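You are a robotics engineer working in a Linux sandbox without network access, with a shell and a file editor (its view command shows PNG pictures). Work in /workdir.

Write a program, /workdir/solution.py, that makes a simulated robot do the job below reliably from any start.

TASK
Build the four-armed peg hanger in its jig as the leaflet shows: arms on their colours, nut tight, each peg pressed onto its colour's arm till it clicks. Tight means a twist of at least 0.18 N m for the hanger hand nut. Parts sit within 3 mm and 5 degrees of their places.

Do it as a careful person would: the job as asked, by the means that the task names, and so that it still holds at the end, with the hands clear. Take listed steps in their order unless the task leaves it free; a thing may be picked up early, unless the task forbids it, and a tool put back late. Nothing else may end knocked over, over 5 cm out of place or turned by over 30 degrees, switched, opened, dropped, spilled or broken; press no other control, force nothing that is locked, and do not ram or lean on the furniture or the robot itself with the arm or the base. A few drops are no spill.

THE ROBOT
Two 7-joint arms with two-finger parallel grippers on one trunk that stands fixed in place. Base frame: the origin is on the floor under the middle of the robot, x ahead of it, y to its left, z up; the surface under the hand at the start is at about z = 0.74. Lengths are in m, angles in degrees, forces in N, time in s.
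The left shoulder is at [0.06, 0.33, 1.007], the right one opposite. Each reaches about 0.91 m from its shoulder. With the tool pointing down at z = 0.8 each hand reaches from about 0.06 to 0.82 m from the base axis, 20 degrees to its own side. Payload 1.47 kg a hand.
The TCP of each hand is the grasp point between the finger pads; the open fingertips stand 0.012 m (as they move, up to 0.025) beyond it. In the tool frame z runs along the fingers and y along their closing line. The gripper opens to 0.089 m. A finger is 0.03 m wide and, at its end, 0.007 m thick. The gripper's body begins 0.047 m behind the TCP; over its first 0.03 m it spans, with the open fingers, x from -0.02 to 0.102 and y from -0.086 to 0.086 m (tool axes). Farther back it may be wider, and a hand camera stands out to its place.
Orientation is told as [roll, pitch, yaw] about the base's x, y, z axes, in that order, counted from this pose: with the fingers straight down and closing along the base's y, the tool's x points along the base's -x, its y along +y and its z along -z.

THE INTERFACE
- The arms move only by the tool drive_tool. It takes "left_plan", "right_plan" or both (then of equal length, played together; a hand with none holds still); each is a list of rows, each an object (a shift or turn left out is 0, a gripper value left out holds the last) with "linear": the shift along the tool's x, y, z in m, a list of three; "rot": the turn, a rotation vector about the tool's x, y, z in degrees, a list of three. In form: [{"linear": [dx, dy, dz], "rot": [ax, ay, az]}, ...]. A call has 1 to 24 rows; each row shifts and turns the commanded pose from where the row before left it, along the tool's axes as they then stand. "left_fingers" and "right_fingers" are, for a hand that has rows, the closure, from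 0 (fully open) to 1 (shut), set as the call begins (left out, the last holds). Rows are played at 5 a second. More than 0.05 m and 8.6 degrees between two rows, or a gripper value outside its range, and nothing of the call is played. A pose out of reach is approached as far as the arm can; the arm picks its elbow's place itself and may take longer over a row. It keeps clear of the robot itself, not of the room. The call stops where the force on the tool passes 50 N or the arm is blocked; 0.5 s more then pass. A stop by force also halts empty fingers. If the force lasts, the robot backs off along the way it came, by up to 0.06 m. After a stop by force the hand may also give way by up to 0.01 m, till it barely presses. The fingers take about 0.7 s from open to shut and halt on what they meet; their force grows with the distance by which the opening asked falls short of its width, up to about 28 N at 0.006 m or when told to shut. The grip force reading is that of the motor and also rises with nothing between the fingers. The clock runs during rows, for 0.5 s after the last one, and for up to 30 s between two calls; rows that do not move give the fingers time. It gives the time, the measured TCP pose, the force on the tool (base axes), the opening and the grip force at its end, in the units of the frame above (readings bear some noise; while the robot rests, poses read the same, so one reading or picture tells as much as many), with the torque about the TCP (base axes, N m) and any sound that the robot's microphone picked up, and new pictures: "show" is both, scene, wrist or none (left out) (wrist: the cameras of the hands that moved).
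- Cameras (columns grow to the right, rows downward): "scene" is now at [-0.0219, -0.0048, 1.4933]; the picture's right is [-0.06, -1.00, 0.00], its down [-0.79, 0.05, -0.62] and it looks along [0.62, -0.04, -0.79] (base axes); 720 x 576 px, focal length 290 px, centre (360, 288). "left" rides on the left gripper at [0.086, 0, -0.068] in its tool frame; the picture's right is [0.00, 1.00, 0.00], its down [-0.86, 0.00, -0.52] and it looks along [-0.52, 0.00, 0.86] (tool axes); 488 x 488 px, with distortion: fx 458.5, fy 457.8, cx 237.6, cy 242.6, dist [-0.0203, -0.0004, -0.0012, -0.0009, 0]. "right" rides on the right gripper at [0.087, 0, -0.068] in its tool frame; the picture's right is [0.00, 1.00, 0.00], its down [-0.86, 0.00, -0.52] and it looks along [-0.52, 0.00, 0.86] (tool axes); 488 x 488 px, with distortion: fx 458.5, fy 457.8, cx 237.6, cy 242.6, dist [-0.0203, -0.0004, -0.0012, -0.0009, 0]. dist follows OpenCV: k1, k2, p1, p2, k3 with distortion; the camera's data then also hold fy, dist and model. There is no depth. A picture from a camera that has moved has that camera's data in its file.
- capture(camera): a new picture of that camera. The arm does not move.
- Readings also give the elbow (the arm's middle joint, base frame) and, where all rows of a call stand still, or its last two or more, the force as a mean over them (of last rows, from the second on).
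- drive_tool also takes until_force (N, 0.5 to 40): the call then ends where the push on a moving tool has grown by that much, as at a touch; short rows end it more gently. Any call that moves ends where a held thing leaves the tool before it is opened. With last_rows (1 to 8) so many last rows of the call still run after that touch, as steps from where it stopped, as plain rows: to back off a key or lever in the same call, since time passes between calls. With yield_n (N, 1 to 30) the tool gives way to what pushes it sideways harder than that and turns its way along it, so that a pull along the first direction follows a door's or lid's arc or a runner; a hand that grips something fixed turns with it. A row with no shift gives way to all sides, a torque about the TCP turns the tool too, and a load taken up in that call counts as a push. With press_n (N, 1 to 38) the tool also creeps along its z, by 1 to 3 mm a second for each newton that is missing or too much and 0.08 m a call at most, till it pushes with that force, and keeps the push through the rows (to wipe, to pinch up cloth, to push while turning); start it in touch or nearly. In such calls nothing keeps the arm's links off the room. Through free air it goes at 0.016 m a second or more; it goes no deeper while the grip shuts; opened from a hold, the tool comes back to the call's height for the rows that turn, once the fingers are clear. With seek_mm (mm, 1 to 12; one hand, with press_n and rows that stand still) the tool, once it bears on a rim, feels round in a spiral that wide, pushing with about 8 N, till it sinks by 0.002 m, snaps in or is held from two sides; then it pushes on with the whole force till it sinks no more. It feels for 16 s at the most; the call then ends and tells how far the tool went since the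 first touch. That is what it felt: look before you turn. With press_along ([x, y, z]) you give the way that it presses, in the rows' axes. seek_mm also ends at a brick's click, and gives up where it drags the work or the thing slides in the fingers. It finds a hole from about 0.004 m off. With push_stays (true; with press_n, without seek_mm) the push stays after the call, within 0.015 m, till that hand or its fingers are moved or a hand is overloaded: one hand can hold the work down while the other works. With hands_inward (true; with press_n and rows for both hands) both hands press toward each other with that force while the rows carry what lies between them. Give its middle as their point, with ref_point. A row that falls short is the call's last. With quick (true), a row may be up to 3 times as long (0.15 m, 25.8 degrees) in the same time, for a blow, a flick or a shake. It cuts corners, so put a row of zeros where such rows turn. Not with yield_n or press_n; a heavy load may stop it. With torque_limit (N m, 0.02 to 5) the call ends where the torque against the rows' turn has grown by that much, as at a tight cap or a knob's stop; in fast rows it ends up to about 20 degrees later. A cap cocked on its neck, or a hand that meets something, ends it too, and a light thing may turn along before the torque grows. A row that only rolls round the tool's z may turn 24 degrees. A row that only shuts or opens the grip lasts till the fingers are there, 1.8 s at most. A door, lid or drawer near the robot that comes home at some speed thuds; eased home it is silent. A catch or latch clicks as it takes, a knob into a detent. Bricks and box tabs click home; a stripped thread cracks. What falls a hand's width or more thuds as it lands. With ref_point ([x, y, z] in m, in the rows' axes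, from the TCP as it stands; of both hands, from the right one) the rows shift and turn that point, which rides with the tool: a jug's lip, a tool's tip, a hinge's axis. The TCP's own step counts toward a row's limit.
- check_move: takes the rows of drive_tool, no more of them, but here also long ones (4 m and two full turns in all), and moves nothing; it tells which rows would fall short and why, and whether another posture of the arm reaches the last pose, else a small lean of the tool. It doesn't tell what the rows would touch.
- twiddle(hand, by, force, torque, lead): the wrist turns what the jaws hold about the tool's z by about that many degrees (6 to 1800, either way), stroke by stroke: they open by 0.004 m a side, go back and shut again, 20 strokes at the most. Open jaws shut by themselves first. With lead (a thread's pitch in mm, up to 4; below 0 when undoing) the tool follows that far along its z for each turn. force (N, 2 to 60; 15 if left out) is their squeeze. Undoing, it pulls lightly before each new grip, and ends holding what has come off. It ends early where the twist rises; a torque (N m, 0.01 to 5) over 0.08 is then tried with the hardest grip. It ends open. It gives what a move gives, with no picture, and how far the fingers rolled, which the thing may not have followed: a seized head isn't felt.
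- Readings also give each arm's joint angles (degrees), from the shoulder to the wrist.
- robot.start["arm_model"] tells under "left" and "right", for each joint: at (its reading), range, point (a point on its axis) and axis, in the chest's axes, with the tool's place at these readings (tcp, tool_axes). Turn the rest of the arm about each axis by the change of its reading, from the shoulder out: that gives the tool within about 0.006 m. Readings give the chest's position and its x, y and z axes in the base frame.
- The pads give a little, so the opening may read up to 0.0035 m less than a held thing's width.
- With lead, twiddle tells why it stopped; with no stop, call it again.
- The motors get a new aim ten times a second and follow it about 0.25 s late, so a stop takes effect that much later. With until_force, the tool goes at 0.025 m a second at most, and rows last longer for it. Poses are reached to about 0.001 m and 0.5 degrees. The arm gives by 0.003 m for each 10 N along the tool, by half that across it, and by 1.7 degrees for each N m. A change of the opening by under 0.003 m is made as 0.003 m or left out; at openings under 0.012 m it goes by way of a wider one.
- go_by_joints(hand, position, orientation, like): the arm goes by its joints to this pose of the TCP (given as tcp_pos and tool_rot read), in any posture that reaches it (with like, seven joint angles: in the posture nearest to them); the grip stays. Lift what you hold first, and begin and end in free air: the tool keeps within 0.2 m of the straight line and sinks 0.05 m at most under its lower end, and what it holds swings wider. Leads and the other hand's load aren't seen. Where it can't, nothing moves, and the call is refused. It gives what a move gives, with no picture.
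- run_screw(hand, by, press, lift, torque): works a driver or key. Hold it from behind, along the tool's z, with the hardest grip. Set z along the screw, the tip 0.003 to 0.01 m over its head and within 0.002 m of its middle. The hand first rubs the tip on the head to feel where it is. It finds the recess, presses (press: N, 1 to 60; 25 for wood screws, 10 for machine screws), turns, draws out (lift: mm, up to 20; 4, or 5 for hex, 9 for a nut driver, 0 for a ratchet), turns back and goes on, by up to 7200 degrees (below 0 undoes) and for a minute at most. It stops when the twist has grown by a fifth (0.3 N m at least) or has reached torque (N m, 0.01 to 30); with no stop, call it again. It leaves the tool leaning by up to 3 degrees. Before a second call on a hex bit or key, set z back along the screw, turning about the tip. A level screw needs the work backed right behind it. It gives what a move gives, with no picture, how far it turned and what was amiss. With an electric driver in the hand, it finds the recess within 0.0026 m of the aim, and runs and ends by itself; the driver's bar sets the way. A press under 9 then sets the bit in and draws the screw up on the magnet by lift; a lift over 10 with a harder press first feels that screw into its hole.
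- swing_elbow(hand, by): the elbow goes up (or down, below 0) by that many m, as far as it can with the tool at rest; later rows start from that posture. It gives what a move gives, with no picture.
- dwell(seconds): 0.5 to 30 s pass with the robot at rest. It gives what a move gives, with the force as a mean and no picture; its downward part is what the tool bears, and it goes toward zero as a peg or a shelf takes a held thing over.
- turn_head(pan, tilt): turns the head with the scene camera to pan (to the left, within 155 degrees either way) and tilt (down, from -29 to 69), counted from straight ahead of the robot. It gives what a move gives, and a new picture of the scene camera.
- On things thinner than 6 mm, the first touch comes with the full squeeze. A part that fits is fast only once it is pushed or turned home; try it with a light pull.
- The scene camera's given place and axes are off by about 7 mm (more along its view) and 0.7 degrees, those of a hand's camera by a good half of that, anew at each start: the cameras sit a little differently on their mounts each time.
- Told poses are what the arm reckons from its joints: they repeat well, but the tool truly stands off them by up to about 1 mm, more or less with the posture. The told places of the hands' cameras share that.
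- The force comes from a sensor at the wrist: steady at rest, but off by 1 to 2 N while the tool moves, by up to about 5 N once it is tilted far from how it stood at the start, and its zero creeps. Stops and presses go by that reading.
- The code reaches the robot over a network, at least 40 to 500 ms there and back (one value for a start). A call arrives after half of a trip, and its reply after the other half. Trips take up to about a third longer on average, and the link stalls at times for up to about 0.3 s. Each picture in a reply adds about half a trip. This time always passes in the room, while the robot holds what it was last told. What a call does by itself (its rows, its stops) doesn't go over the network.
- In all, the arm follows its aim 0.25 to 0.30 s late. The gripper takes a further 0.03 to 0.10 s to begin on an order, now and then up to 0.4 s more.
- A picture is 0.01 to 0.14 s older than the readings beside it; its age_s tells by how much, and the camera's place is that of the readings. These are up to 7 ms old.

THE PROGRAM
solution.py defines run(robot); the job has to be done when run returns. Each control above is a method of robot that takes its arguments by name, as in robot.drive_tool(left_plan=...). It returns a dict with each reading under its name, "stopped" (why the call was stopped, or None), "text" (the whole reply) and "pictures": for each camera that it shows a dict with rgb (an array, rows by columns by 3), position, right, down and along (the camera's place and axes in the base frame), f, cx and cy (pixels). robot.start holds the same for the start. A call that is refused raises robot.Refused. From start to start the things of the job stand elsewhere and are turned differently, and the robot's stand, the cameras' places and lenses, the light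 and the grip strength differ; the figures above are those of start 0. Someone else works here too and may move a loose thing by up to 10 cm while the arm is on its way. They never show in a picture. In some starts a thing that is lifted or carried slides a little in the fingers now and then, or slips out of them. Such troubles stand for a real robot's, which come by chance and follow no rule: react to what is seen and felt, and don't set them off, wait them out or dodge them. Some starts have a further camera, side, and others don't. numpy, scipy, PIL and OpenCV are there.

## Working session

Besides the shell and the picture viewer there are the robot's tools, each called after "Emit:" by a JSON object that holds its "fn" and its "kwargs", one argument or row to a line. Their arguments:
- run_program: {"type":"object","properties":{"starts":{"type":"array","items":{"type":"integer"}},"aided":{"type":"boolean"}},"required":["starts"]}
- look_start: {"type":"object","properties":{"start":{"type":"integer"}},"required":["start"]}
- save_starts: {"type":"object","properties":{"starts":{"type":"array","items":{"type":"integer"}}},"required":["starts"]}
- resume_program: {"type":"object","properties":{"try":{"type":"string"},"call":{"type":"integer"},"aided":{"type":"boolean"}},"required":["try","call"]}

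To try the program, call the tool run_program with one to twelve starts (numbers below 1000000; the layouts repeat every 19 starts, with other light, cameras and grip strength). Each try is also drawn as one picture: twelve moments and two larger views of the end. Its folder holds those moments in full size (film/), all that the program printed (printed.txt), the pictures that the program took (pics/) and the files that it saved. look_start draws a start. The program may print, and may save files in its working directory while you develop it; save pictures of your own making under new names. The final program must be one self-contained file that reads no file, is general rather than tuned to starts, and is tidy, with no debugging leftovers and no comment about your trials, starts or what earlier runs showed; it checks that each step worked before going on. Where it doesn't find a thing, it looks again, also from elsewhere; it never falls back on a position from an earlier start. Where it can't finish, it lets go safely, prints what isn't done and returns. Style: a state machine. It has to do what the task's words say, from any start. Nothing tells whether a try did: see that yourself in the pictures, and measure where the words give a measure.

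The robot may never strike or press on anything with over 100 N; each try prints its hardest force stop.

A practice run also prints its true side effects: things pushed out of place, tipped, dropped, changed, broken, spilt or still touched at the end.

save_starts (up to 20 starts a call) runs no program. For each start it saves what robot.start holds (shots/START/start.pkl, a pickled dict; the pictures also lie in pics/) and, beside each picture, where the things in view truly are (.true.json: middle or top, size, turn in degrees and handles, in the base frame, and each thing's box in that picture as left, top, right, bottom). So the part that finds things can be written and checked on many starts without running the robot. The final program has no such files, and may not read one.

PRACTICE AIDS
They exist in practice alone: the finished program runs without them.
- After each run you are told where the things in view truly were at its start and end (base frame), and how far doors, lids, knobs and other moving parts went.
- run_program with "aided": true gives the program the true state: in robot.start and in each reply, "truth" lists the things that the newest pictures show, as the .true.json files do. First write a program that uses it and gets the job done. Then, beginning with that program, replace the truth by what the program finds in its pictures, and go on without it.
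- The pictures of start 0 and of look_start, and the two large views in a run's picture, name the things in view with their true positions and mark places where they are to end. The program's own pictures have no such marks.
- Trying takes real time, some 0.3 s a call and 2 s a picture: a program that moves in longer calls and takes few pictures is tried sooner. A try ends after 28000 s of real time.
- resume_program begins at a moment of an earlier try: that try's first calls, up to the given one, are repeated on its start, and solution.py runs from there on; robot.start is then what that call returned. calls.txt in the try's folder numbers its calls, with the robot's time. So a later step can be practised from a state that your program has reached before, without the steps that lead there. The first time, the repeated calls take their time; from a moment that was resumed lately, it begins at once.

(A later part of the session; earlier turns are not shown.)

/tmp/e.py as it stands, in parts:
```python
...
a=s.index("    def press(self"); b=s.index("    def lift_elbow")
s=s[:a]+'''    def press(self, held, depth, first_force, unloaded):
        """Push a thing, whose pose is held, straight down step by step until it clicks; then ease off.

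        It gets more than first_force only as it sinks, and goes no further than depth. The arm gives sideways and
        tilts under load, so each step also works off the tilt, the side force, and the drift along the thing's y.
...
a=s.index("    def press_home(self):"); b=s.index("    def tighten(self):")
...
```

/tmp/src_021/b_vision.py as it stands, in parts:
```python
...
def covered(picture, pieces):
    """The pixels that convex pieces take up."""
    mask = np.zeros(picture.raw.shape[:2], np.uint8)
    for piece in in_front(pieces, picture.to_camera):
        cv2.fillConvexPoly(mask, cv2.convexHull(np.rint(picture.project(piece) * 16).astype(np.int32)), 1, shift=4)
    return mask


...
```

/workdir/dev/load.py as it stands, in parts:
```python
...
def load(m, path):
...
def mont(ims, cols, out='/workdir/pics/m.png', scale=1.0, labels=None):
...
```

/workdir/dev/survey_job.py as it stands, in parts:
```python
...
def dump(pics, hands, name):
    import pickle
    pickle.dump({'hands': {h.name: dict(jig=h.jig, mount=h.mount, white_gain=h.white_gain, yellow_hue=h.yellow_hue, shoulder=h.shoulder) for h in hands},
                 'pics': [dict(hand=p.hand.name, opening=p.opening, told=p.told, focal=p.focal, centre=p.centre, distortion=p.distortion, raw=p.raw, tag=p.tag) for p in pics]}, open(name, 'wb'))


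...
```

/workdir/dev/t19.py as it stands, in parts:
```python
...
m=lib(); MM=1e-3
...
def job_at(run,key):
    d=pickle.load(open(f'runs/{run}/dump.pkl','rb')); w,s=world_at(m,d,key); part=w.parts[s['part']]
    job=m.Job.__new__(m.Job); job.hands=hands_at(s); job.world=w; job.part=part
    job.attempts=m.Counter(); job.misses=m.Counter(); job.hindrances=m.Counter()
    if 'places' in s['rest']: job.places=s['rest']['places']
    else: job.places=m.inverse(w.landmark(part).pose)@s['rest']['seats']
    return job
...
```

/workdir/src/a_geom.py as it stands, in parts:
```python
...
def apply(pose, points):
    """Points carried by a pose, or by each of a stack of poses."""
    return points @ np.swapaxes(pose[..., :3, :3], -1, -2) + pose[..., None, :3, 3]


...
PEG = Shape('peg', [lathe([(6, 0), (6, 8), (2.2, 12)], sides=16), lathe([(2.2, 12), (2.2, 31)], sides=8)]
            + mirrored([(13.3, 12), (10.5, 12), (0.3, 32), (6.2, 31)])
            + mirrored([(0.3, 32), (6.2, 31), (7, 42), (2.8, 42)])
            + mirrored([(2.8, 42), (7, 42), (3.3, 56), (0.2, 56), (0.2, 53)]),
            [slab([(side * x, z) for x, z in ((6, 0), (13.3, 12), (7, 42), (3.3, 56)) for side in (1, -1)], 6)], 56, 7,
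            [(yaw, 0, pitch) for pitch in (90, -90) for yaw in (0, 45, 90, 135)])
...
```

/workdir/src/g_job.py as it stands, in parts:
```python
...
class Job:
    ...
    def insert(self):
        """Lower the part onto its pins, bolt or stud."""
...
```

View /workdir/pics/m.png

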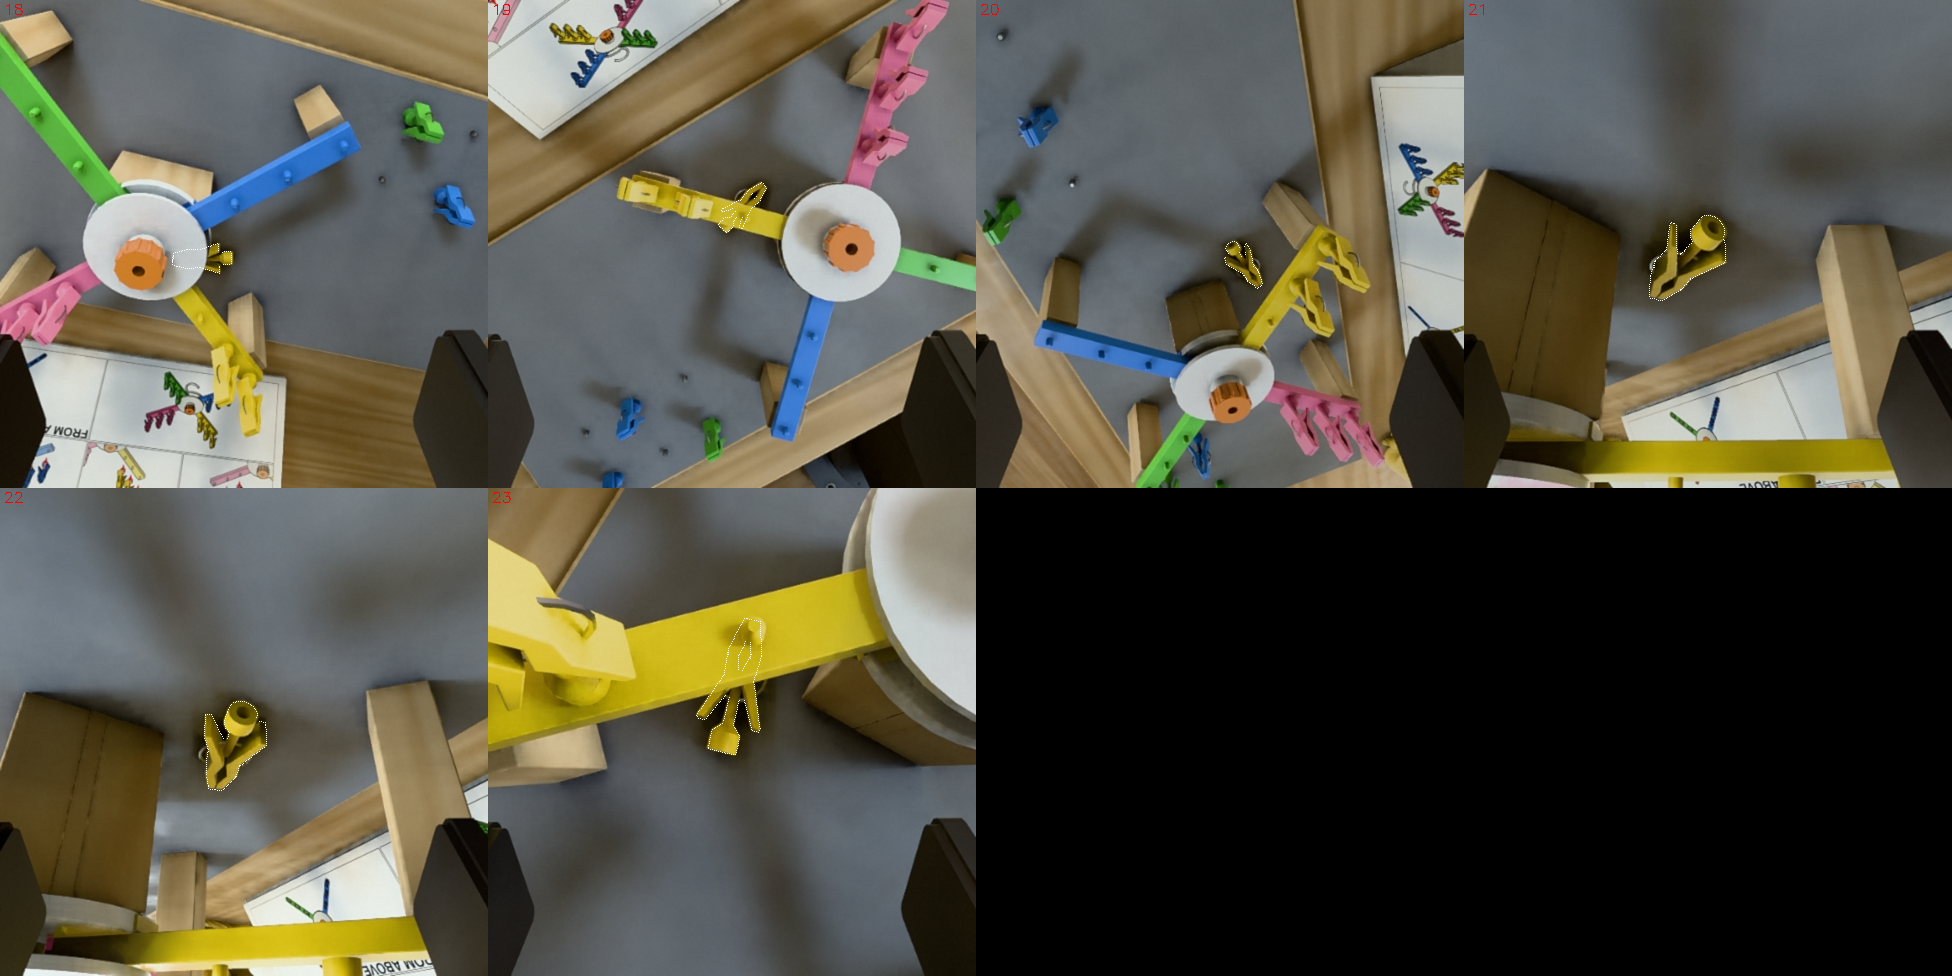

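```bash
cd /workdir && cat > dev/t37.py <<'E'
import sys; sys.path.insert(0,'dev')
from t34 import *
hands,pics,d=load(m,'runs/022_start75/dump.pkl')
job=job_at('022_start75',(761,'plan')); w,part=job.world,job.part
ims=[]
for i in (20,21,22,23):
    p=pics[i]; own=m.covered(p,[m.apply(part.pose,q) for q in m.PEG.pieces]); own=cv2.erode(own,np.ones((3,3),np.uint8))>0
    h,s,v=cv2.split(cv2.cvtColor(p.rgb,cv2.COLOR_RGB2HSV)); ow=h-(29.5+11.5*s)
    q=lambda a:np.percentile(a[own],(5,25,50,75,95)).round(2)
    print(i,'mask share',p.masks['yellow'][own].mean().round(2),'h',q(h),'s',q(s),'chroma',q(s*v),'offwood',q(ow))
    im=p.raw.copy(); im[p.masks['yellow']]=(255,0,255); ims.append(im)
    if i==21:
        own=np.zeros_like(own); own[200:380,10:130]=True; print('  wood in shade h',q(h),'s',q(s),'chroma',q(s*v),'offwood',q(ow))
mont(ims,4)
E
python3 dev/t37.py
```

```text
20 mask share 0.5 h [42.57 45.41 46.23 46.86 48.07] s [0.79 0.88 0.91 0.95 1.  ] chroma [ 52.71  76.24 111.43 130.95 147.39] offwood [1.67 5.28 6.49 7.09 8.54]
21 mask share 0.55 h [41.48 43.65 45.67 47.33 48.71] s [0.63 0.73 0.88 0.98 1.  ] chroma [ 34.31  59.82  95.72 118.25 160.2 ] offwood [0.94 5.7  6.69 7.81 8.59]
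  wood in shade h [37.61 38.33 38.79 39.21 40.04] s [0.66 0.7  0.74 0.79 0.85] chroma [30.49 48.72 53.32 56.83 62.93] offwood [-1.09  0.18  0.83  1.37  2.24]
22 mask share 0.51 h [43.11 44.62 45.61 47.28 49.05] s [0.7  0.79 0.92 0.98 1.  ] chroma [ 44.14  79.96 114.17 144.4  173.42] offwood [2.69 5.39 6.52 7.55 8.68]
23 mask share 0.75 h [45.16 46.86 47.57 49.23 50.01] s [0.81 0.87 0.91 0.96 0.99] chroma [ 89.65 147.05 165.01 181.5  188.75] offwood [ 4.79  6.48  7.55  9.74 10.36]
```

View /workdir/pics/m.png

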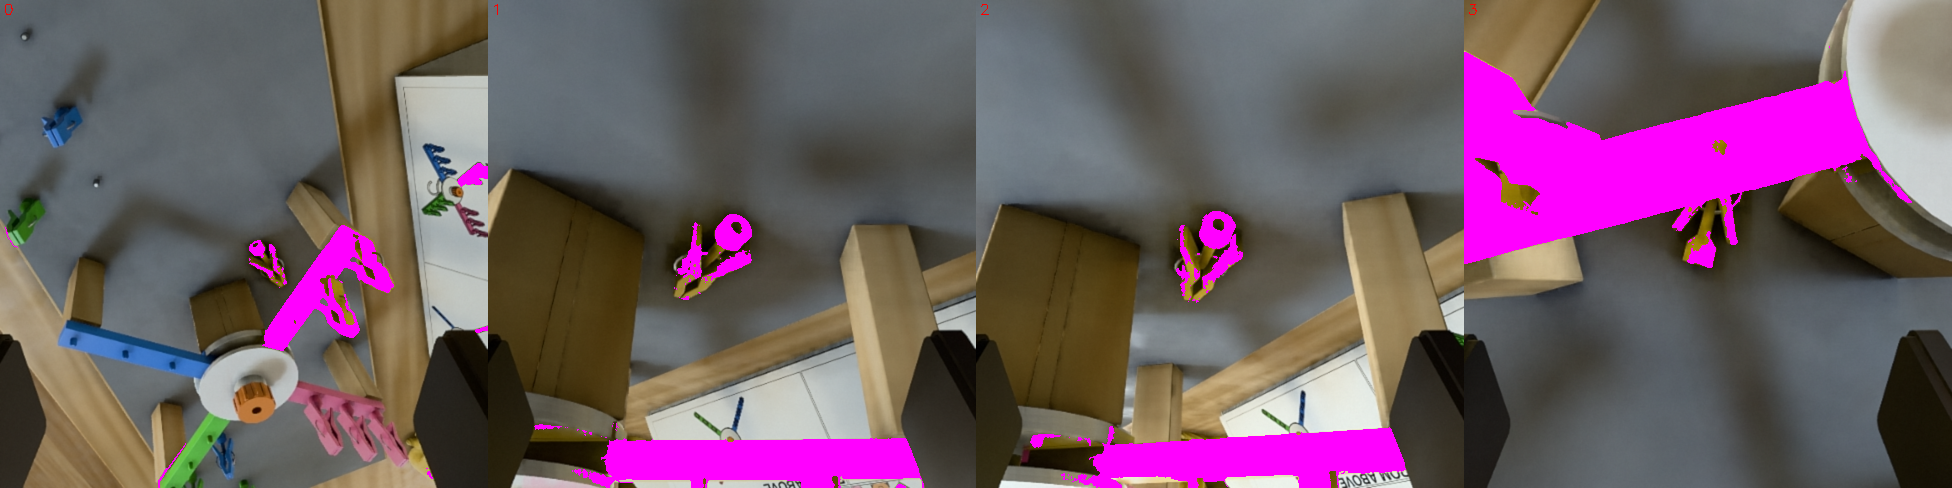

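```bash
cd /workdir && wc -l src/*.py && cat src/a_geom.py src/b_vision.py
```

```text
   203 src/a_geom.py
   450 src/b_vision.py
   254 src/c_robot.py
   139 src/d_scene.py
   156 src/e_world.py
   279 src/f_plan.py
   592 src/g_job.py
  2073 total
"""Build the four-armed peg hanger in its jig.

Both hand cameras are calibrated on the hub's coloured seats. From then on all
poses are 4 x 4 matrices in the jig's frame: the origin is the middle of the
hub's top, z is up and x points between the yellow and the pink seat. Parts are
found by colour, measured by fitting their outlines, and moved with grasps that
are checked for reach and clearance. A state machine (class Job) takes the
leaflet's steps in order and checks each one before it goes on.
"""
import itertools
from collections import Counter, namedtuple

import cv2
import numpy as np
from scipy import ndimage
from scipy.spatial import ConvexHull
from scipy.spatial.transform import Rotation

MM = 0.001


# ---------------------------------------------------------------- rigid motions

def frame(position=(0, 0, 0), rotation=np.eye(3)):
    pose = np.eye(4)
    pose[:3, :3], pose[:3, 3] = rotation, position
    return pose


def shift(x=0.0, y=0.0, z=0.0):
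    return frame((x, y, z))


def turn(axis, degrees):
    return frame(rotation=Rotation.from_euler(axis, degrees, degrees=True).as_matrix())


def nudge(step):
    """The motion for a shift (m) and a rotation vector (rad), six numbers."""
    return frame(step[:3], Rotation.from_rotvec(step[3:6]).as_matrix())


def step_between(first, second):
    """The six numbers that nudge first, in its own axes, to second."""
    change = inverse(first) @ second
    return np.r_[change[:3, 3], Rotation.from_matrix(change[:3, :3]).as_rotvec()]


def gap(first, second):
    """Distance (m) and angle (degrees) between two poses."""
    step = step_between(first, second)
    return np.linalg.norm(step[:3]), np.degrees(np.linalg.norm(step[3:]))


def inverse(pose):
    return np.linalg.inv(pose)


def apply(pose, points):
    """Points carried by a pose, or by each of a stack of poses."""
    return points @ np.swapaxes(pose[..., :3, :3], -1, -2) + pose[..., None, :3, 3]


def raised(pose, height):
    pose = pose.copy()
    pose[..., 2, 3] += height
    return pose


def unit(vector):
    return vector / (np.linalg.norm(vector, axis=-1, keepdims=True) + 1e-12)


def dot(first, second):
    return (first * second).sum(-1)


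def heading(pose):
    return np.degrees(np.arctan2(pose[1, 0], pose[0, 0]))


def level(pose, height):
    """A pose laid flat at a height."""
    return shift(*pose[:2, 3], height) @ turn('z', heading(pose))


def lean(pose):
    """Degrees between a pose's z and the vertical, upward."""
    return np.degrees(np.arccos(np.clip(pose[..., 2, 2], -1, 1)))


def swing(first, second):
    """Rotation vector of the shortest turn from one direction to another."""
    axis = np.cross(first, second)
    return unit(axis) * np.arctan2(np.linalg.norm(axis), dot(first, second))


def spread(shift_mm, turn_degrees):
    """Standard deviations of the six numbers of a step."""
    return np.r_[np.broadcast_to(shift_mm, 3) * MM, np.radians(np.broadcast_to(turn_degrees, 3))]


DOWN = turn('y', 180)       # the tool with its fingers straight down


# ---------------------------------------------------------------- shapes (mm)

def box(xs, ys, zs):
    return np.array(list(itertools.product(xs, ys, zs))) * MM


def lathe(profile, x=0.0, sides=20):
    """A convex round piece from (radius, height) pairs."""
    angles = np.arange(sides) * 2 * np.pi / sides
    return np.array([(x + r * np.cos(a), r * np.sin(a), z) for r, z in profile for a in angles]) * MM


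def slab(outline, half_width):
    """A convex outline in x and z, drawn out along y."""
    return np.array([(x, y, z) for x, z in outline for y in (-half_width, half_width)]) * MM


def surface_points(pieces, spacing):
    """Points all over convex pieces, about spacing apart."""
    points = []
    for piece in pieces:
        for a, b, c in piece[ConvexHull(piece).simplices]:
            count = int(2 * max(map(np.linalg.norm, (a - b, b - c, c - a))) / spacing) + 1
            i, j = np.triu_indices(count + 1)
            points.append(a + np.outer(i, b - c) / count + np.outer(j, c - a) / count)
    points = np.concatenate(points)
    _, kept = np.unique(np.round(points / spacing), axis=0, return_index=True)
    return np.concatenate([points[kept]] + [piece for piece in pieces if len(piece) <= 12])


class Shape:
    """A kind of part.

    pieces are convex, and so are the fewer blocks that enclose them; ribs may stand off them by roughness. entry
    is how far the part goes down over its pins or stud. postures are the ways to lie that a search tries, with
    the longest side along x; look_alikes are the turns that leave the outline nearly as it is. rims are the
    holes as (x, z, radius, side of z that they face), marks the holes and studs as (x, z, side).
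    """

    def __init__(self, name, pieces, blocks=(), height=0, entry=0, postures=(), look_alikes=(), rims=(), marks=(),
                 roughness=0.0):
        self.name, self.pieces, self.blocks, self.marks = name, pieces, blocks, marks
        self.roughness = roughness * MM
        self.rims = [(x * MM, z * MM, radius * MM, side) for x, z, radius, side in rims]
        self.middle, self.entry = np.array([0, 0, height / 2 * MM]), entry * MM
        self.postures = [turn('zxy', angles) for angles in postures]
        self.look_alikes = [np.eye(4)] + [frame(self.middle) @ turn(axis, 180) @ frame(-self.middle) for axis in look_alikes]
        self.cloud = surface_points(pieces, 4 * MM)
        self.skin = surface_points(pieces, 1.5 * MM)
        self.size = np.linalg.norm(self.cloud - self.middle, axis=1).max()


def mirrored(outline):
    return [slab(outline, 6), slab([(-x, z) for x, z in outline], 6)]


STUDS, HOLES = (-14.5, 25.5, 65.5), (-66.5, -51.5)      # along an arm, from its middle
BAR = box((-74.5, 74.5), (-9, 9), (0, 10))
ARM = Shape('arm', [BAR] + [lathe([(2.5, 10), (2.5, 15), (1.3, 17)], x, 10) for x in STUDS], [BAR], 10, 9.5,
            [(0, roll, 0) for roll in (0, 45, 90, 135)], 'xyz',
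            [(x, z, 3.25, side) for x in HOLES for z, side in ((10, 1), (0, -1))],
            [(x, z, side) for x in HOLES for z, side in ((10, 1), (0, -1))] + [(x, 12, 1) for x in STUDS])
PLATE = Shape('clamp plate', [lathe([(44, 0), (44, 4)], sides=48), lathe([(14, 4), (14, 14)])],
              [lathe([(44.5, 0), (44.5, 4)]), lathe([(14.5, 4), (14.5, 14)], sides=12)], 4, 20,
              [(0, 0, 0), (0, 18, 0), (0, -18, 0), (0, 0, 18), (0, 0, -18)], 'x', [(0, 14, 4.5, 1), (0, 0, 4.5, -1)])
NUT = Shape('nut', [lathe([(15.9, 0), (16.7, 1.5), (16.7, 14.5), (15.9, 16)], sides=24)],
            [lathe([(17.5, 0), (17.5, 16)], sides=12)], 16, 6,
            [(0, 0, 0), (0, 45, 0), (0, -45, 0), (0, 0, 45), (0, 0, -45), (0, 90, 0), (0, 0, 90)], '',
            [(0, 16, 4, 1), (0, 0, 4, -1)], roughness=0.5)
PEG = Shape('peg', [lathe([(6, 0), (6, 8), (2.2, 12)], sides=16), lathe([(2.2, 12), (2.2, 31)], sides=8)]
            + mirrored([(13.3, 12), (10.5, 12), (0.3, 32), (6.2, 31)])
            + mirrored([(0.3, 32), (6.2, 31), (7, 42), (2.8, 42)])
            + mirrored([(2.8, 42), (7, 42), (3.3, 56), (0.2, 56), (0.2, 53)]),
            [slab([(side * x, z) for x, z in ((6, 0), (13.3, 12), (7, 42), (3.3, 56)) for side in (1, -1)], 6)], 56, 7,
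            [(yaw, 0, pitch) for pitch in (90, -90) for yaw in (0, 45, 90, 135)])

SEATS = {'yellow': 45, 'blue': 135, 'green': -135, 'pink': -45}     # directions from the hub's middle
PEG_ORDER = ('pink', 'yellow', 'blue', 'green')
ARM_RADIUS = 88.5 * MM              # from the hub's middle to a seated arm's middle
HUB_PLAY = 0.95                     # how many degrees the hub turns either way in the jig
ARM_TOP, PLATE_TOP = 10 * MM, 24 * MM
BOARD_Z, TABLE_Z = -86 * MM, -100 * MM
BOARD = box((-150, 150), (-380, 380), (-100, -86))
POST_BLOCKS = [apply(turn('z', angle), box((138, 162), (-14, 14), (-86, 0))) for angle in SEATS.values()]
POSTS = Shape('posts', POST_BLOCKS, POST_BLOCKS)
HUB = Shape('hub', [lathe([(45.8, -7), (45.8, 0)], sides=48)], [lathe([(46.3, -7), (46.3, 0)])])
STAND = box((-29, 29), (-40, 40), (-86, -6))
CENTRE = [*HUB.pieces, lathe([(4, 0), (4, 30)], sides=8), STAND]
HUB_PINS = [apply(turn('z', angle), lathe([(2.8, 0), (2.8, 9.5)], x, 8)) for angle in SEATS.values() for x in (22, 37)]
RACK = [shift(x * MM, side * y * MM, BOARD_Z) for x in (-62, -120) for y in (185, 243, 301) for side in (1, -1)]
RACK_PINS = [apply(pose, lathe([(2.5, 0), (2.5, 8)], sides=8)) for pose in RACK]
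SEARCH_FROM, SEARCH_TO = (-0.3, -0.56), (0.36, 0.56)
LEAFLET_WIDTH, LEAFLET_HEIGHT, LEAFLET_SLOPE = 0.43, 0.275, 1.8
HUB_ABOVE_FLOOR = 0.74 - TABLE_Z    # roughly; the cameras measure it


def arm_seat(colour):
    return turn('z', SEATS[colour]) @ shift(ARM_RADIUS)


# ---------------------------------------------------------------- pictures

OPPONENT = {'yellow': (0.3, 0.7, -1), 'blue': (-0.8, -0.2, 1), 'green': (-0.5, 1, -0.5), 'pink': (0.6, -1, 0.4),
            'orange': (1, -0.9, -0.1), 'wood': (1, 0, -1), 'white': (0, 0.2, 0.8), 'dark': (-0.33, -0.34, -0.33)}


class Picture:
    """A hand camera's picture, placed in the jig's frame, with its pixels sorted by colour."""

    def __init__(self, data, hand):
        self.hand, self.opening = hand, hand.opening
        axes = np.array([data['right'], data['down'], data['along']]).T
        self.told = frame(data['position'], Rotation.from_matrix(axes).as_matrix())
        self.told_tool = hand.told()
        self.focal = np.array([data['f'], data.get('fy', data['f'])])
        self.centre = np.array([data['cx'], data['cy']])
        self.distortion = np.array(data.get('dist', np.zeros(5)), float)
        self.raw = data['rgb']
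        self.size = np.array(self.raw.shape[1::-1])
        self.develop()

    def develop(self):
        """Balance the white and find the place and the colours, by the hand's present calibration."""
        self.camera = inverse(self.hand.jig) @ self.told @ self.hand.mount
        self.tool = inverse(self.hand.jig) @ self.told @ inverse(self.hand.told_mount)
        self.to_camera = inverse(self.camera)
        self.rgb = cv2.GaussianBlur(self.raw.astype(np.float32), (0, 0), 0.7) * self.hand.white_gain.astype(np.float32)
        hue, saturation, value = cv2.split(cv2.cvtColor(self.rgb, cv2.COLOR_RGB2HSV))
        chroma = saturation * value
        off_wood = hue - (29.5 + 11.5 * saturation)
        self.masks = {
            'yellow': (off_wood > 6.5) & (hue < 68) & (saturation > 0.25) & (chroma > 38),
            'blue': (hue > 185) & (hue < 235) & (saturation > 0.24) & (chroma > 12) & (chroma > 62 - 110 * saturation),
            'green': (hue > 72) & (hue < 155) & (saturation > 0.18) & (chroma > 14),
            'pink': ((hue > 305) | (hue < 8)) & (saturation > 0.2) & (chroma > 16),
            'orange': (off_wood < np.where(saturation > 0.5, -4.5, -11)) & (hue > 10) & (saturation > 0.27) & (chroma > 35),
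            'wood': (abs(off_wood) < 6) & (saturation > 0.28) & (chroma > 22)}
        self.paleness = np.where(saturation < 0.2, value, 0)

    def project(self, points, to_camera=None):
        inside = apply(self.to_camera if to_camera is None else to_camera, points)
        depth = np.maximum(inside[..., 2], 5 * MM)
        x, y = np.clip(inside[..., 0] / depth, -2.5, 2.5), np.clip(inside[..., 1] / depth, -2.5, 2.5)
        k1, k2, p1, p2, k3 = self.distortion
        square = np.minimum(x * x + y * y, 1.0)
        gain = 1 + square * (k1 + square * (k2 + square * k3))
        bent = np.stack([x * gain + 2 * p1 * x * y + p2 * (square + 2 * x * x),
                         y * gain + 2 * p2 * x * y + p1 * (square + 2 * y * y)], -1)
        return bent * self.focal + self.centre

    def rays(self, pixels):
        matrix = np.array([[self.focal[0], 0, self.centre[0]], [0, self.focal[1], self.centre[1]], [0, 0, 1]])
        flat = cv2.undistortPoints(np.reshape(pixels, (-1, 1, 2)).astype(float), matrix, self.distortion)[:, 0]
        return unit(np.c_[flat, np.ones(len(flat))]) @ self.camera[:3, :3].T

    def on_level(self, pixels, height):
        rays = self.rays(pixels)
        return self.camera[:3, 3] + rays * ((height - self.camera[2, 3]) / np.minimum(rays[:, 2], -0.05))[:, None]

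    def shows(self, pixels, border=3):
        return ((pixels >= border) & (pixels <= self.size - 1 - border)).all(-1)

    def at(self, image, pixels):
        """An image's values at the nearest pixels."""
        column, row = np.moveaxis(np.clip(np.rint(pixels), 0, self.size - 1).astype(int), -1, 0)
        return image[row, column]

    def edges(self, colour, pixels, normals, reach):
        """Along each outward normal, how far off the colour's edge lies (pixels), and whether there is one."""
        steps = np.arange(-reach - 4, reach + 4.25, 0.5)
        lines = (pixels[:, None] + normals[:, None] * steps[:, None]).astype(np.float32)
        signal = cv2.remap(self.rgb, lines, None, cv2.INTER_LINEAR) @ np.float32(OPPONENT[colour])
        fall = (signal[:, :-4] - signal[:, 4:])[:, 2:-2]
        places = steps[4:-4]
        if colour in self.masks:
            member = self.at(self.masks[colour], lines).astype(np.float32)
            member = ndimage.uniform_filter1d(member, 4, axis=1)
            evidence, least = member[:, 1:-7] - member[:, 7:-1], 0.45
        else:
            evidence, least = fall / np.maximum(abs(signal).max(1, keepdims=True), 20), 0.12
        evidence = evidence * (abs(places) <= reach + 0.5)
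        best = np.argmax(evidence * (1 - 0.3 * abs(places) / reach), 1)
        weight = np.clip(fall, 0, None) * (abs(places - places[best, None]) <= 2)
        weight = np.clip(weight - 0.5 * weight.max(1, keepdims=True), 0, None)
        found = (evidence.max(1) > least) & (weight.max(1) > 2)
        return weight @ places / (weight.sum(1) + 1e-9), found


Edges = namedtuple('Edges', 'picture points targets normals')      # model points and where they are seen


def misfit(edges, to_camera):
    return dot(edges.picture.project(edges.points, to_camera) - edges.targets, edges.normals)


def solve(errors, start, prior, scale, rounds=3):
    """Robust Gauss-Newton on pixel errors; prior holds the standard deviations of the unknowns about zero."""
    unknowns = start.copy()
    for _ in range(rounds):
        base = errors(unknowns)
        slope = np.stack([errors(unknowns + 1e-5 * axis) - base for axis in np.eye(len(start))], 1) / 1e-5
        weighted = slope.T / (1 + (base / scale) ** 2) ** 2
        unknowns -= np.linalg.solve(weighted @ slope + np.diag(prior ** -2.0), weighted @ base + unknowns / prior ** 2)
    return unknowns


# ---------------------------------------------------------------- the hub and the cameras' calibration

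def seat_marks(colour):
    """Points on the edges of a coloured seat, and the outward directions there."""
< truncated lines 325-391 >
... unknowns = solve(errors, unknowns, np.r_[spread(5, 0.6), spread((20, 20, 0.01), (0.05, 0.05, 5))], scale)
        hand.mount, hand.jig = nudge(unknowns[:6]), level(before @ nudge(unknowns[6:]), before[2, 3])
        for picture in pictures:
            picture.develop()
    return np.median(abs(errors(unknowns))) < 0.8


def white_gain(pictures):
    """The gains that make the bare parts of the hub grey."""
    bare = np.concatenate([apply(turn('z', angle), box((28, 32, 36), (-4, 0, 4), [0])) for angle in (0, 90, 180, 270)])
    white = np.concatenate([picture.at(picture.raw, picture.project(bare)) for picture in pictures]) + 1.0
    return np.median(white.mean(1, keepdims=True) / white, 0)


# ---------------------------------------------------------------- measuring a part

Fit = namedtuple('Fit', 'pose support count')       # support: the share of the outline that is seen where it should be


def in_front(pieces, to_camera):
    """Convex pieces, less what lies behind a camera or right beside it."""
    for piece in pieces:
        depth = apply(to_camera, piece)[:, 2] - 30 * MM
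        ahead = depth > 0
        if ahead.all():
            yield piece
        elif ahead.any():
            share = depth[ahead, None] / (depth[ahead, None] - depth[~ahead])
            cuts = piece[ahead, None] + share[..., None] * (piece[~ahead] - piece[ahead, None])
            yield np.concatenate([piece[ahead], *cuts])


def covered(picture, pieces):
    """The pixels that convex pieces take up."""
    mask = np.zeros(picture.raw.shape[:2], np.uint8)
    for piece in in_front(pieces, picture.to_camera):
        cv2.fillConvexPoly(mask, cv2.convexHull(np.rint(picture.project(piece) * 16).astype(np.int32)), 1, shift=4)
    return mask


def outline(picture, shape, pose, spacing=4.0):
    """Points of a shape that lie on its outline in a picture, and the outward normals in the picture."""
    to_camera, points, normals = picture.to_camera @ pose, [np.zeros((0, 3))], [np.zeros((0, 2))]
    for piece in in_front(shape.pieces, to_camera):
        pixels = picture.project(piece, to_camera)
        ring = cv2.convexHull(pixels.astype(np.float32), returnPoints=False)[:, 0]
        sides = pixels[np.roll(ring, -1)] - pixels[ring]
        reached = np.r_[0, np.cumsum(np.linalg.norm(sides, axis=1))]
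        stations = np.arange(spacing / 2, reached[-1], max(spacing, reached[-1] / 250))
        side = np.searchsorted(reached, stations) - 1
        share = ((stations - reached[side]) / np.diff(reached)[side])[:, None]
        points.append(piece[ring[side]] * (1 - share) + piece[np.roll(ring, -1)[side]] * share)
        normals.append(unit(sides[side, ::-1] * (1, -1)))
    points, normals = np.concatenate(points), np.concatenate(normals)
    own = covered(picture, [apply(pose, piece) for piece in shape.pieces])
    pixels = picture.project(points, to_camera)
    outer = (picture.at(own, pixels + 2 * normals) == 0) & (picture.at(own, pixels + 4 * normals) == 0)
    return points[outer], normals[outer]


def rims(picture, shape, pose):
    """Points on the rims of the holes that face the camera, and the normals that lead out of the holes."""
    to_camera, points, normals = picture.to_camera @ pose, [np.zeros((0, 3))], [np.zeros((0, 2))]
    ring = lathe([(1 / MM, 0)], sides=14)
    for x, z, radius, side in shape.rims:
        if side * unit(inverse(to_camera)[:3, 3] - (x, 0, z))[2] > 0.45:
            points.append((x, 0, z) + radius * ring)
            pixels = picture.project(points[-1], to_camera)
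            across = unit(np.roll(pixels, 1, 0) - np.roll(pixels, -1, 0))[:, ::-1] * (1, -1)
            normals.append(across * np.sign(dot(across, pixels - pixels.mean(0)))[:, None])
    return np.concatenate(points), np.concatenate(normals)


def hidden(eye, points, planes, behind):
    """Which lines of sight to points pass through a convex piece before them or, with behind, anywhere."""
    start = (planes[:, :3] @ eye + planes[:, 3])[:, None]
    rate = planes[:, :3] @ (points - eye).T
    crossing = -start / np.where(abs(rate) < 1e-12, 1e-12, rate)
    enters = np.where(rate < 0, crossing, 0).max(0)
    leaves = np.where(rate >= 0, crossing, np.inf).min(0)
    return (enters < leaves) & (behind | (enters < 1 - 3 * MM / np.linalg.norm(points - eye, axis=1)))


def screens(picture, shape, colour, pose, others):
    """What may hide a part or blend with it: the fingers and the other (colour, piece) pairs near the line of sight."""
    eye, found = picture.camera[:3, 3], []
    middle = apply(pose, shape.middle[None])[0] - eye
    fingers = [(None, apply(picture.tool, piece)) for piece in finger_pieces(picture.opening) + knuckle_pieces(picture.opening)]
    for tint, piece in fingers + others:
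        centre = piece.mean(0)
        size = np.linalg.norm(piece - centre, axis=1).max()
        widths = np.arcsin(np.minimum(1, [(shape.size + 15 * MM) / np.linalg.norm(middle), size / np.linalg.norm(centre - eye)]))
        if dot(unit(middle), unit(centre - eye)) > np.cos(widths.sum()):
            planes = np.unique(ConvexHull(piece).equations.round(6), axis=0) - (0, 0, 0, 0.7 * MM)
            found.append((planes, tint == colour))
    return found


def part_edges(picture, shape, colour, pose, blinds, reach):
    """The edges of a part that are found near where they should be, and how many were looked for."""
    found, sought = [], 0
    for signal, (points, normals) in ((colour, outline(picture, shape, pose)), ('dark', rims(picture, shape, pose))):
        placed = apply(pose, points)
        pixels = picture.project(placed)
        usable = picture.shows(pixels, 6)
        for planes, blends in blinds:
            usable &= ~hidden(picture.camera[:3, 3], placed, planes, blends and signal != 'dark')
        points, pixels, normals = points[usable], pixels[usable], normals[usable]
        if len(points) and (signal != 'dark' or reach < 5):
            offsets, good = picture.edges(signal, pixels, normals, reach)
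            found.append((points[good], (pixels + normals * offsets[:, None])[good], normals[good]))
            sought += len(points)
    return (Edges(picture, *map(np.concatenate, zip(*found))) if found else None), sought


def measure(shape, colour, guess, doubt, pictures, others, reaches=(10, 6, 3, 2), axes=None):
    """Fit a part's outline to pictures, from a guess whose errors, in its own or the given axes, are about doubt.

    others are the (colour, piece) pairs that may hide it. The arm's reckoning errs a little with its posture, so
    each of several pictures may see the part a little aside.
    """
    def fitted(unknowns):
        return axes @ nudge(unknowns[:6]) @ place

    def as_seen(unknowns):
        pose = fitted(unknowns)
        return [frame(picture.camera[:3, :2] @ aside) @ pose for picture, aside in zip(pictures, unknowns[6:].reshape(-1, 2))]

    def errors(unknowns):
        return np.concatenate([misfit(edges, edges.picture.to_camera @ pose)
                               for edges, pose in zip(sightings, as_seen(unknowns)) if edges])

    axes = guess if axes is None else axes
    place = inverse(axes) @ guess
    blinds = [screens(picture, shape, colour, guess, others) for picture in pictures]
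    prior = np.r_[doubt / 2, np.full(2 * len(pictures), 0.2 * MM if len(pictures) > 1 else 1e-6)]
    best = np.zeros(len(prior))
    slack = max(shape.roughness * picture.focal[0] / gap(picture.camera, guess)[0] for picture in pictures)
    for reach in np.add(reaches, round(slack)):
        sightings, sought = zip(*(part_edges(picture, shape, colour, pose, blind, reach)
                                  for picture, pose, blind in zip(pictures, as_seen(best), blinds)))
        if not any(edges and len(edges.points) for edges in sightings):
            return Fit(guess, 0.0, 0)
        best = solve(errors, best, prior, reach / 2.5)
    count = int((abs(errors(best)) < 1.2 + slack).sum())
    return Fit(fitted(best), count / sum(sought), count)


def likeness(shape, pose, pictures):
    """How well the holes and studs that a pose lets see stand out from the smooth faces."""
    score = 0.0
    for picture in pictures:
        eye = apply(inverse(pose), picture.camera[None, :3, 3])[0]
        for x, z, side in shape.marks:
            patch = lathe([(radius, z) for radius in (1, 2, 3, 4)], x, 12)
            pixels = picture.project(apply(pose, patch))
            if side * unit(eye - (x * MM, 0, z * MM))[2] > 0.3 and picture.shows(pixels).all():
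                brightness = picture.at(picture.rgb, pixels).max(1) + 1
                uneven = brightness - patch @ np.linalg.lstsq(patch + (0, 0, MM), brightness, rcond=None)[0]
                score += np.clip(uneven.std() / brightness.mean() / 0.035 - 1, -1, 1)
    return score


# ---------------------------------------------------------------- finding a part

def unexplained(picture, colour, others):
    """The pixels of a colour that no known thing accounts for, and the pixels behind which something may hide."""
    fingers = [apply(picture.tool, piece) for piece in finger_pieces(picture.opening) + knuckle_pieces(picture.opening)]
    grow = np.ones((7, 7), np.uint8)
    alike = cv2.dilate(covered(picture, [piece for tint, piece in others if tint in (colour, 'any')]), grow)
    blind = cv2.dilate(covered(picture, fingers + [piece for _, piece in others]), grow)
    mask = white_discs(picture) if colour == 'white' else picture.masks[colour].astype(np.uint8)
    mask = cv2.morphologyEx(mask & ~alike, cv2.MORPH_OPEN, np.ones((3, 3), np.uint8))
    return cv2.morphologyEx(mask, cv2.MORPH_CLOSE, np.ones((5, 5), np.uint8)), blind


def white_discs(picture):
    """Pale patches about the plate's size that stand out from their surroundings at some brightness."""
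    discs = np.zeros(picture.paleness.shape, np.uint8)
    for brightness in np.geomspace(60, 205, 14):
        pale = cv2.morphologyEx((picture.paleness > brightness).astype(np.uint8), cv2.MORPH_OPEN, np.ones((3, 3), np.uint8))
        for contour in cv2.findContours(pale, cv2.RETR_EXTERNAL, cv2.CHAIN_APPROX_SIMPLE)[0]:
            if cv2.contourArea(contour) > 400:
                flat = np.float32(picture.on_level(contour[:, 0], BOARD_Z)[:, :2])
                radius = cv2.minEnclosingCircle(flat)[1]
                if 33 * MM < radius < 62 * MM and cv2.contourArea(flat) > 0.4 * np.pi * radius ** 2:
                    disc = cv2.fillConvexPoly(np.zeros_like(discs), cv2.convexHull(contour), 1)
                    if np.median(picture.paleness[disc > 0]) > 1.2 * brightness:
                        discs |= disc
    return discs


def carve(points, views):
    """For each point, how many views show the colour there; 0 where a view shows something else."""
    votes = np.zeros(len(points), int)
    alive = np.arange(len(points))
    for picture, mask, blind in views:
        pixels = picture.project(points[alive])
        inside = picture.shows(pixels, 0)
        hit = inside & (picture.at(mask, pixels) > 0)
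        votes[alive[hit]] += 1
        near = picture.at(cv2.dilate(mask, np.ones((5, 5), np.uint8)) | blind, pixels) > 0
        votes[alive[inside & ~near]] = 0
        alive = alive[near | ~inside]
    return votes


def clumps(points, votes, spacing):
    """The groups of neighbouring points with votes, the best seen first."""
    points, votes = points[votes > 0], votes[votes > 0]
    if not len(points):
        return []
    cells = np.floor((points - points.min(0)) / (2.5 * spacing)).astype(int)
    grid = np.zeros(cells.max(0) + 1, bool)
    grid[tuple(cells.T)] = True
    labels = ndimage.label(grid, np.ones((3, 3, 3)))[0][tuple(cells.T)]
    weights = np.bincount(labels, votes ** 2)
    return [points[labels == label] for label in np.argsort(-weights) if (labels == label).sum() >= 12]


def guesses(shape, clump):
    """Rough poses in which a part may fill a clump of points."""
    middle = clump.mean(0)
    longest = np.linalg.svd((clump - middle) * (1, 1, 0.5), full_matrices=False)[2][0]
    for along in (unit(longest * (1, 1, 0)), np.eye(3)[2]) if shape is PEG else (longest,):
        across = unit(np.cross((1e-3, 0, 1), along))
        extent = np.percentile((clump - middle) @ along, (0.5, 99.5))
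        slack = shape.size - np.ptp(extent) / 2
        for offset in (0, -slack, slack) if shape is ARM and abs(slack) > 6 * MM else (0,):
            place = frame(middle + (extent.mean() + offset) * along, np.c_[along, across, np.cross(along, across)])
            yield from (place @ posture @ frame(-shape.middle) for posture in shape.postures)


def recognise(shape, colour, clump, pictures, others):
    """The pose of a part that fills a clump of points, out of all the ways in which it may lie."""
    fits = [measure(shape, colour, guess, spread(8, 25), pictures, others, (14, 9, 5, 2)) for guess in guesses(shape, clump)]
    fits.sort(key=lambda fit: -fit.support * fit.count)
    twins = [measure(shape, colour, fit.pose @ flip, spread(4, 10), pictures, others, (5, 3, 2))
             for fit in fits[:2] for flip in shape.look_alikes]
    most = max(fit.count for fit in twins) + 1
    return max(twins, key=lambda fit: fit.support + fit.count / most + 0.04 * likeness(shape, fit.pose, pictures))


def leaflet_points(foot, low, high):
    """Points over a leaflet that leans back from the y axis of foot, between two values of y."""
    x, y = (grid.ravel() for grid in np.meshgrid(np.arange(-2 * MM, 0.3, 1.4 * MM), np.arange(low, high, 1.4 * MM)))
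    return apply(foot, np.c_[x, y, TABLE_Z + np.minimum((x + 4 * MM) * LEAFLET_SLOPE, LEAFLET_HEIGHT)])


def find_leaflet(pictures):
    """Points over the leaflet and its stand, from the line where its paper meets the table; or None."""
    points = []
    for picture in pictures:
        paper = cv2.morphologyEx((picture.paleness > 75).astype(np.uint8), cv2.MORPH_OPEN, np.ones((3, 3), np.uint8))
        border = (cv2.dilate(picture.masks['wood'].astype(np.uint8), np.ones((5, 5), np.uint8)) & paper) > 0
        if border.any():
            points.append(picture.on_level(np.argwhere(border)[:, ::-1], TABLE_Z))
    points = np.concatenate(points + [np.zeros((0, 3))])
    points = points[(points[:, 0] > 0.15) & (points[:, 0] < 0.42) & (abs(points[:, 1]) < 0.4)]
    line = points[:0]
    for angle in np.arange(-25, 25.1, 0.5):
        depth = apply(turn('z', -angle), points)[:, 0]
        counts, steps = np.histogram(depth, np.arange(0.1, 0.5, 2 * MM))
        foot = steps[np.convolve(counts, (1, 1, 1), 'same').argmax()] + MM
        line = max(line, points[abs(depth - foot) < 3 * MM], key=len)
    if len(line) < 300:
        return None
    slope, depth = np.polyfit(line[:, 1], line[:, 0], 1)
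    place = shift(depth) @ turn('z', -np.degrees(np.arctan(slope)))
    low, high = np.percentile(apply(inverse(place), line)[:, 1], (0.5, 99.5))
    unseen = max(0.0, LEAFLET_WIDTH - (high - low)) + 10 * MM
    return leaflet_points(place, low - unseen, high + unseen)
```

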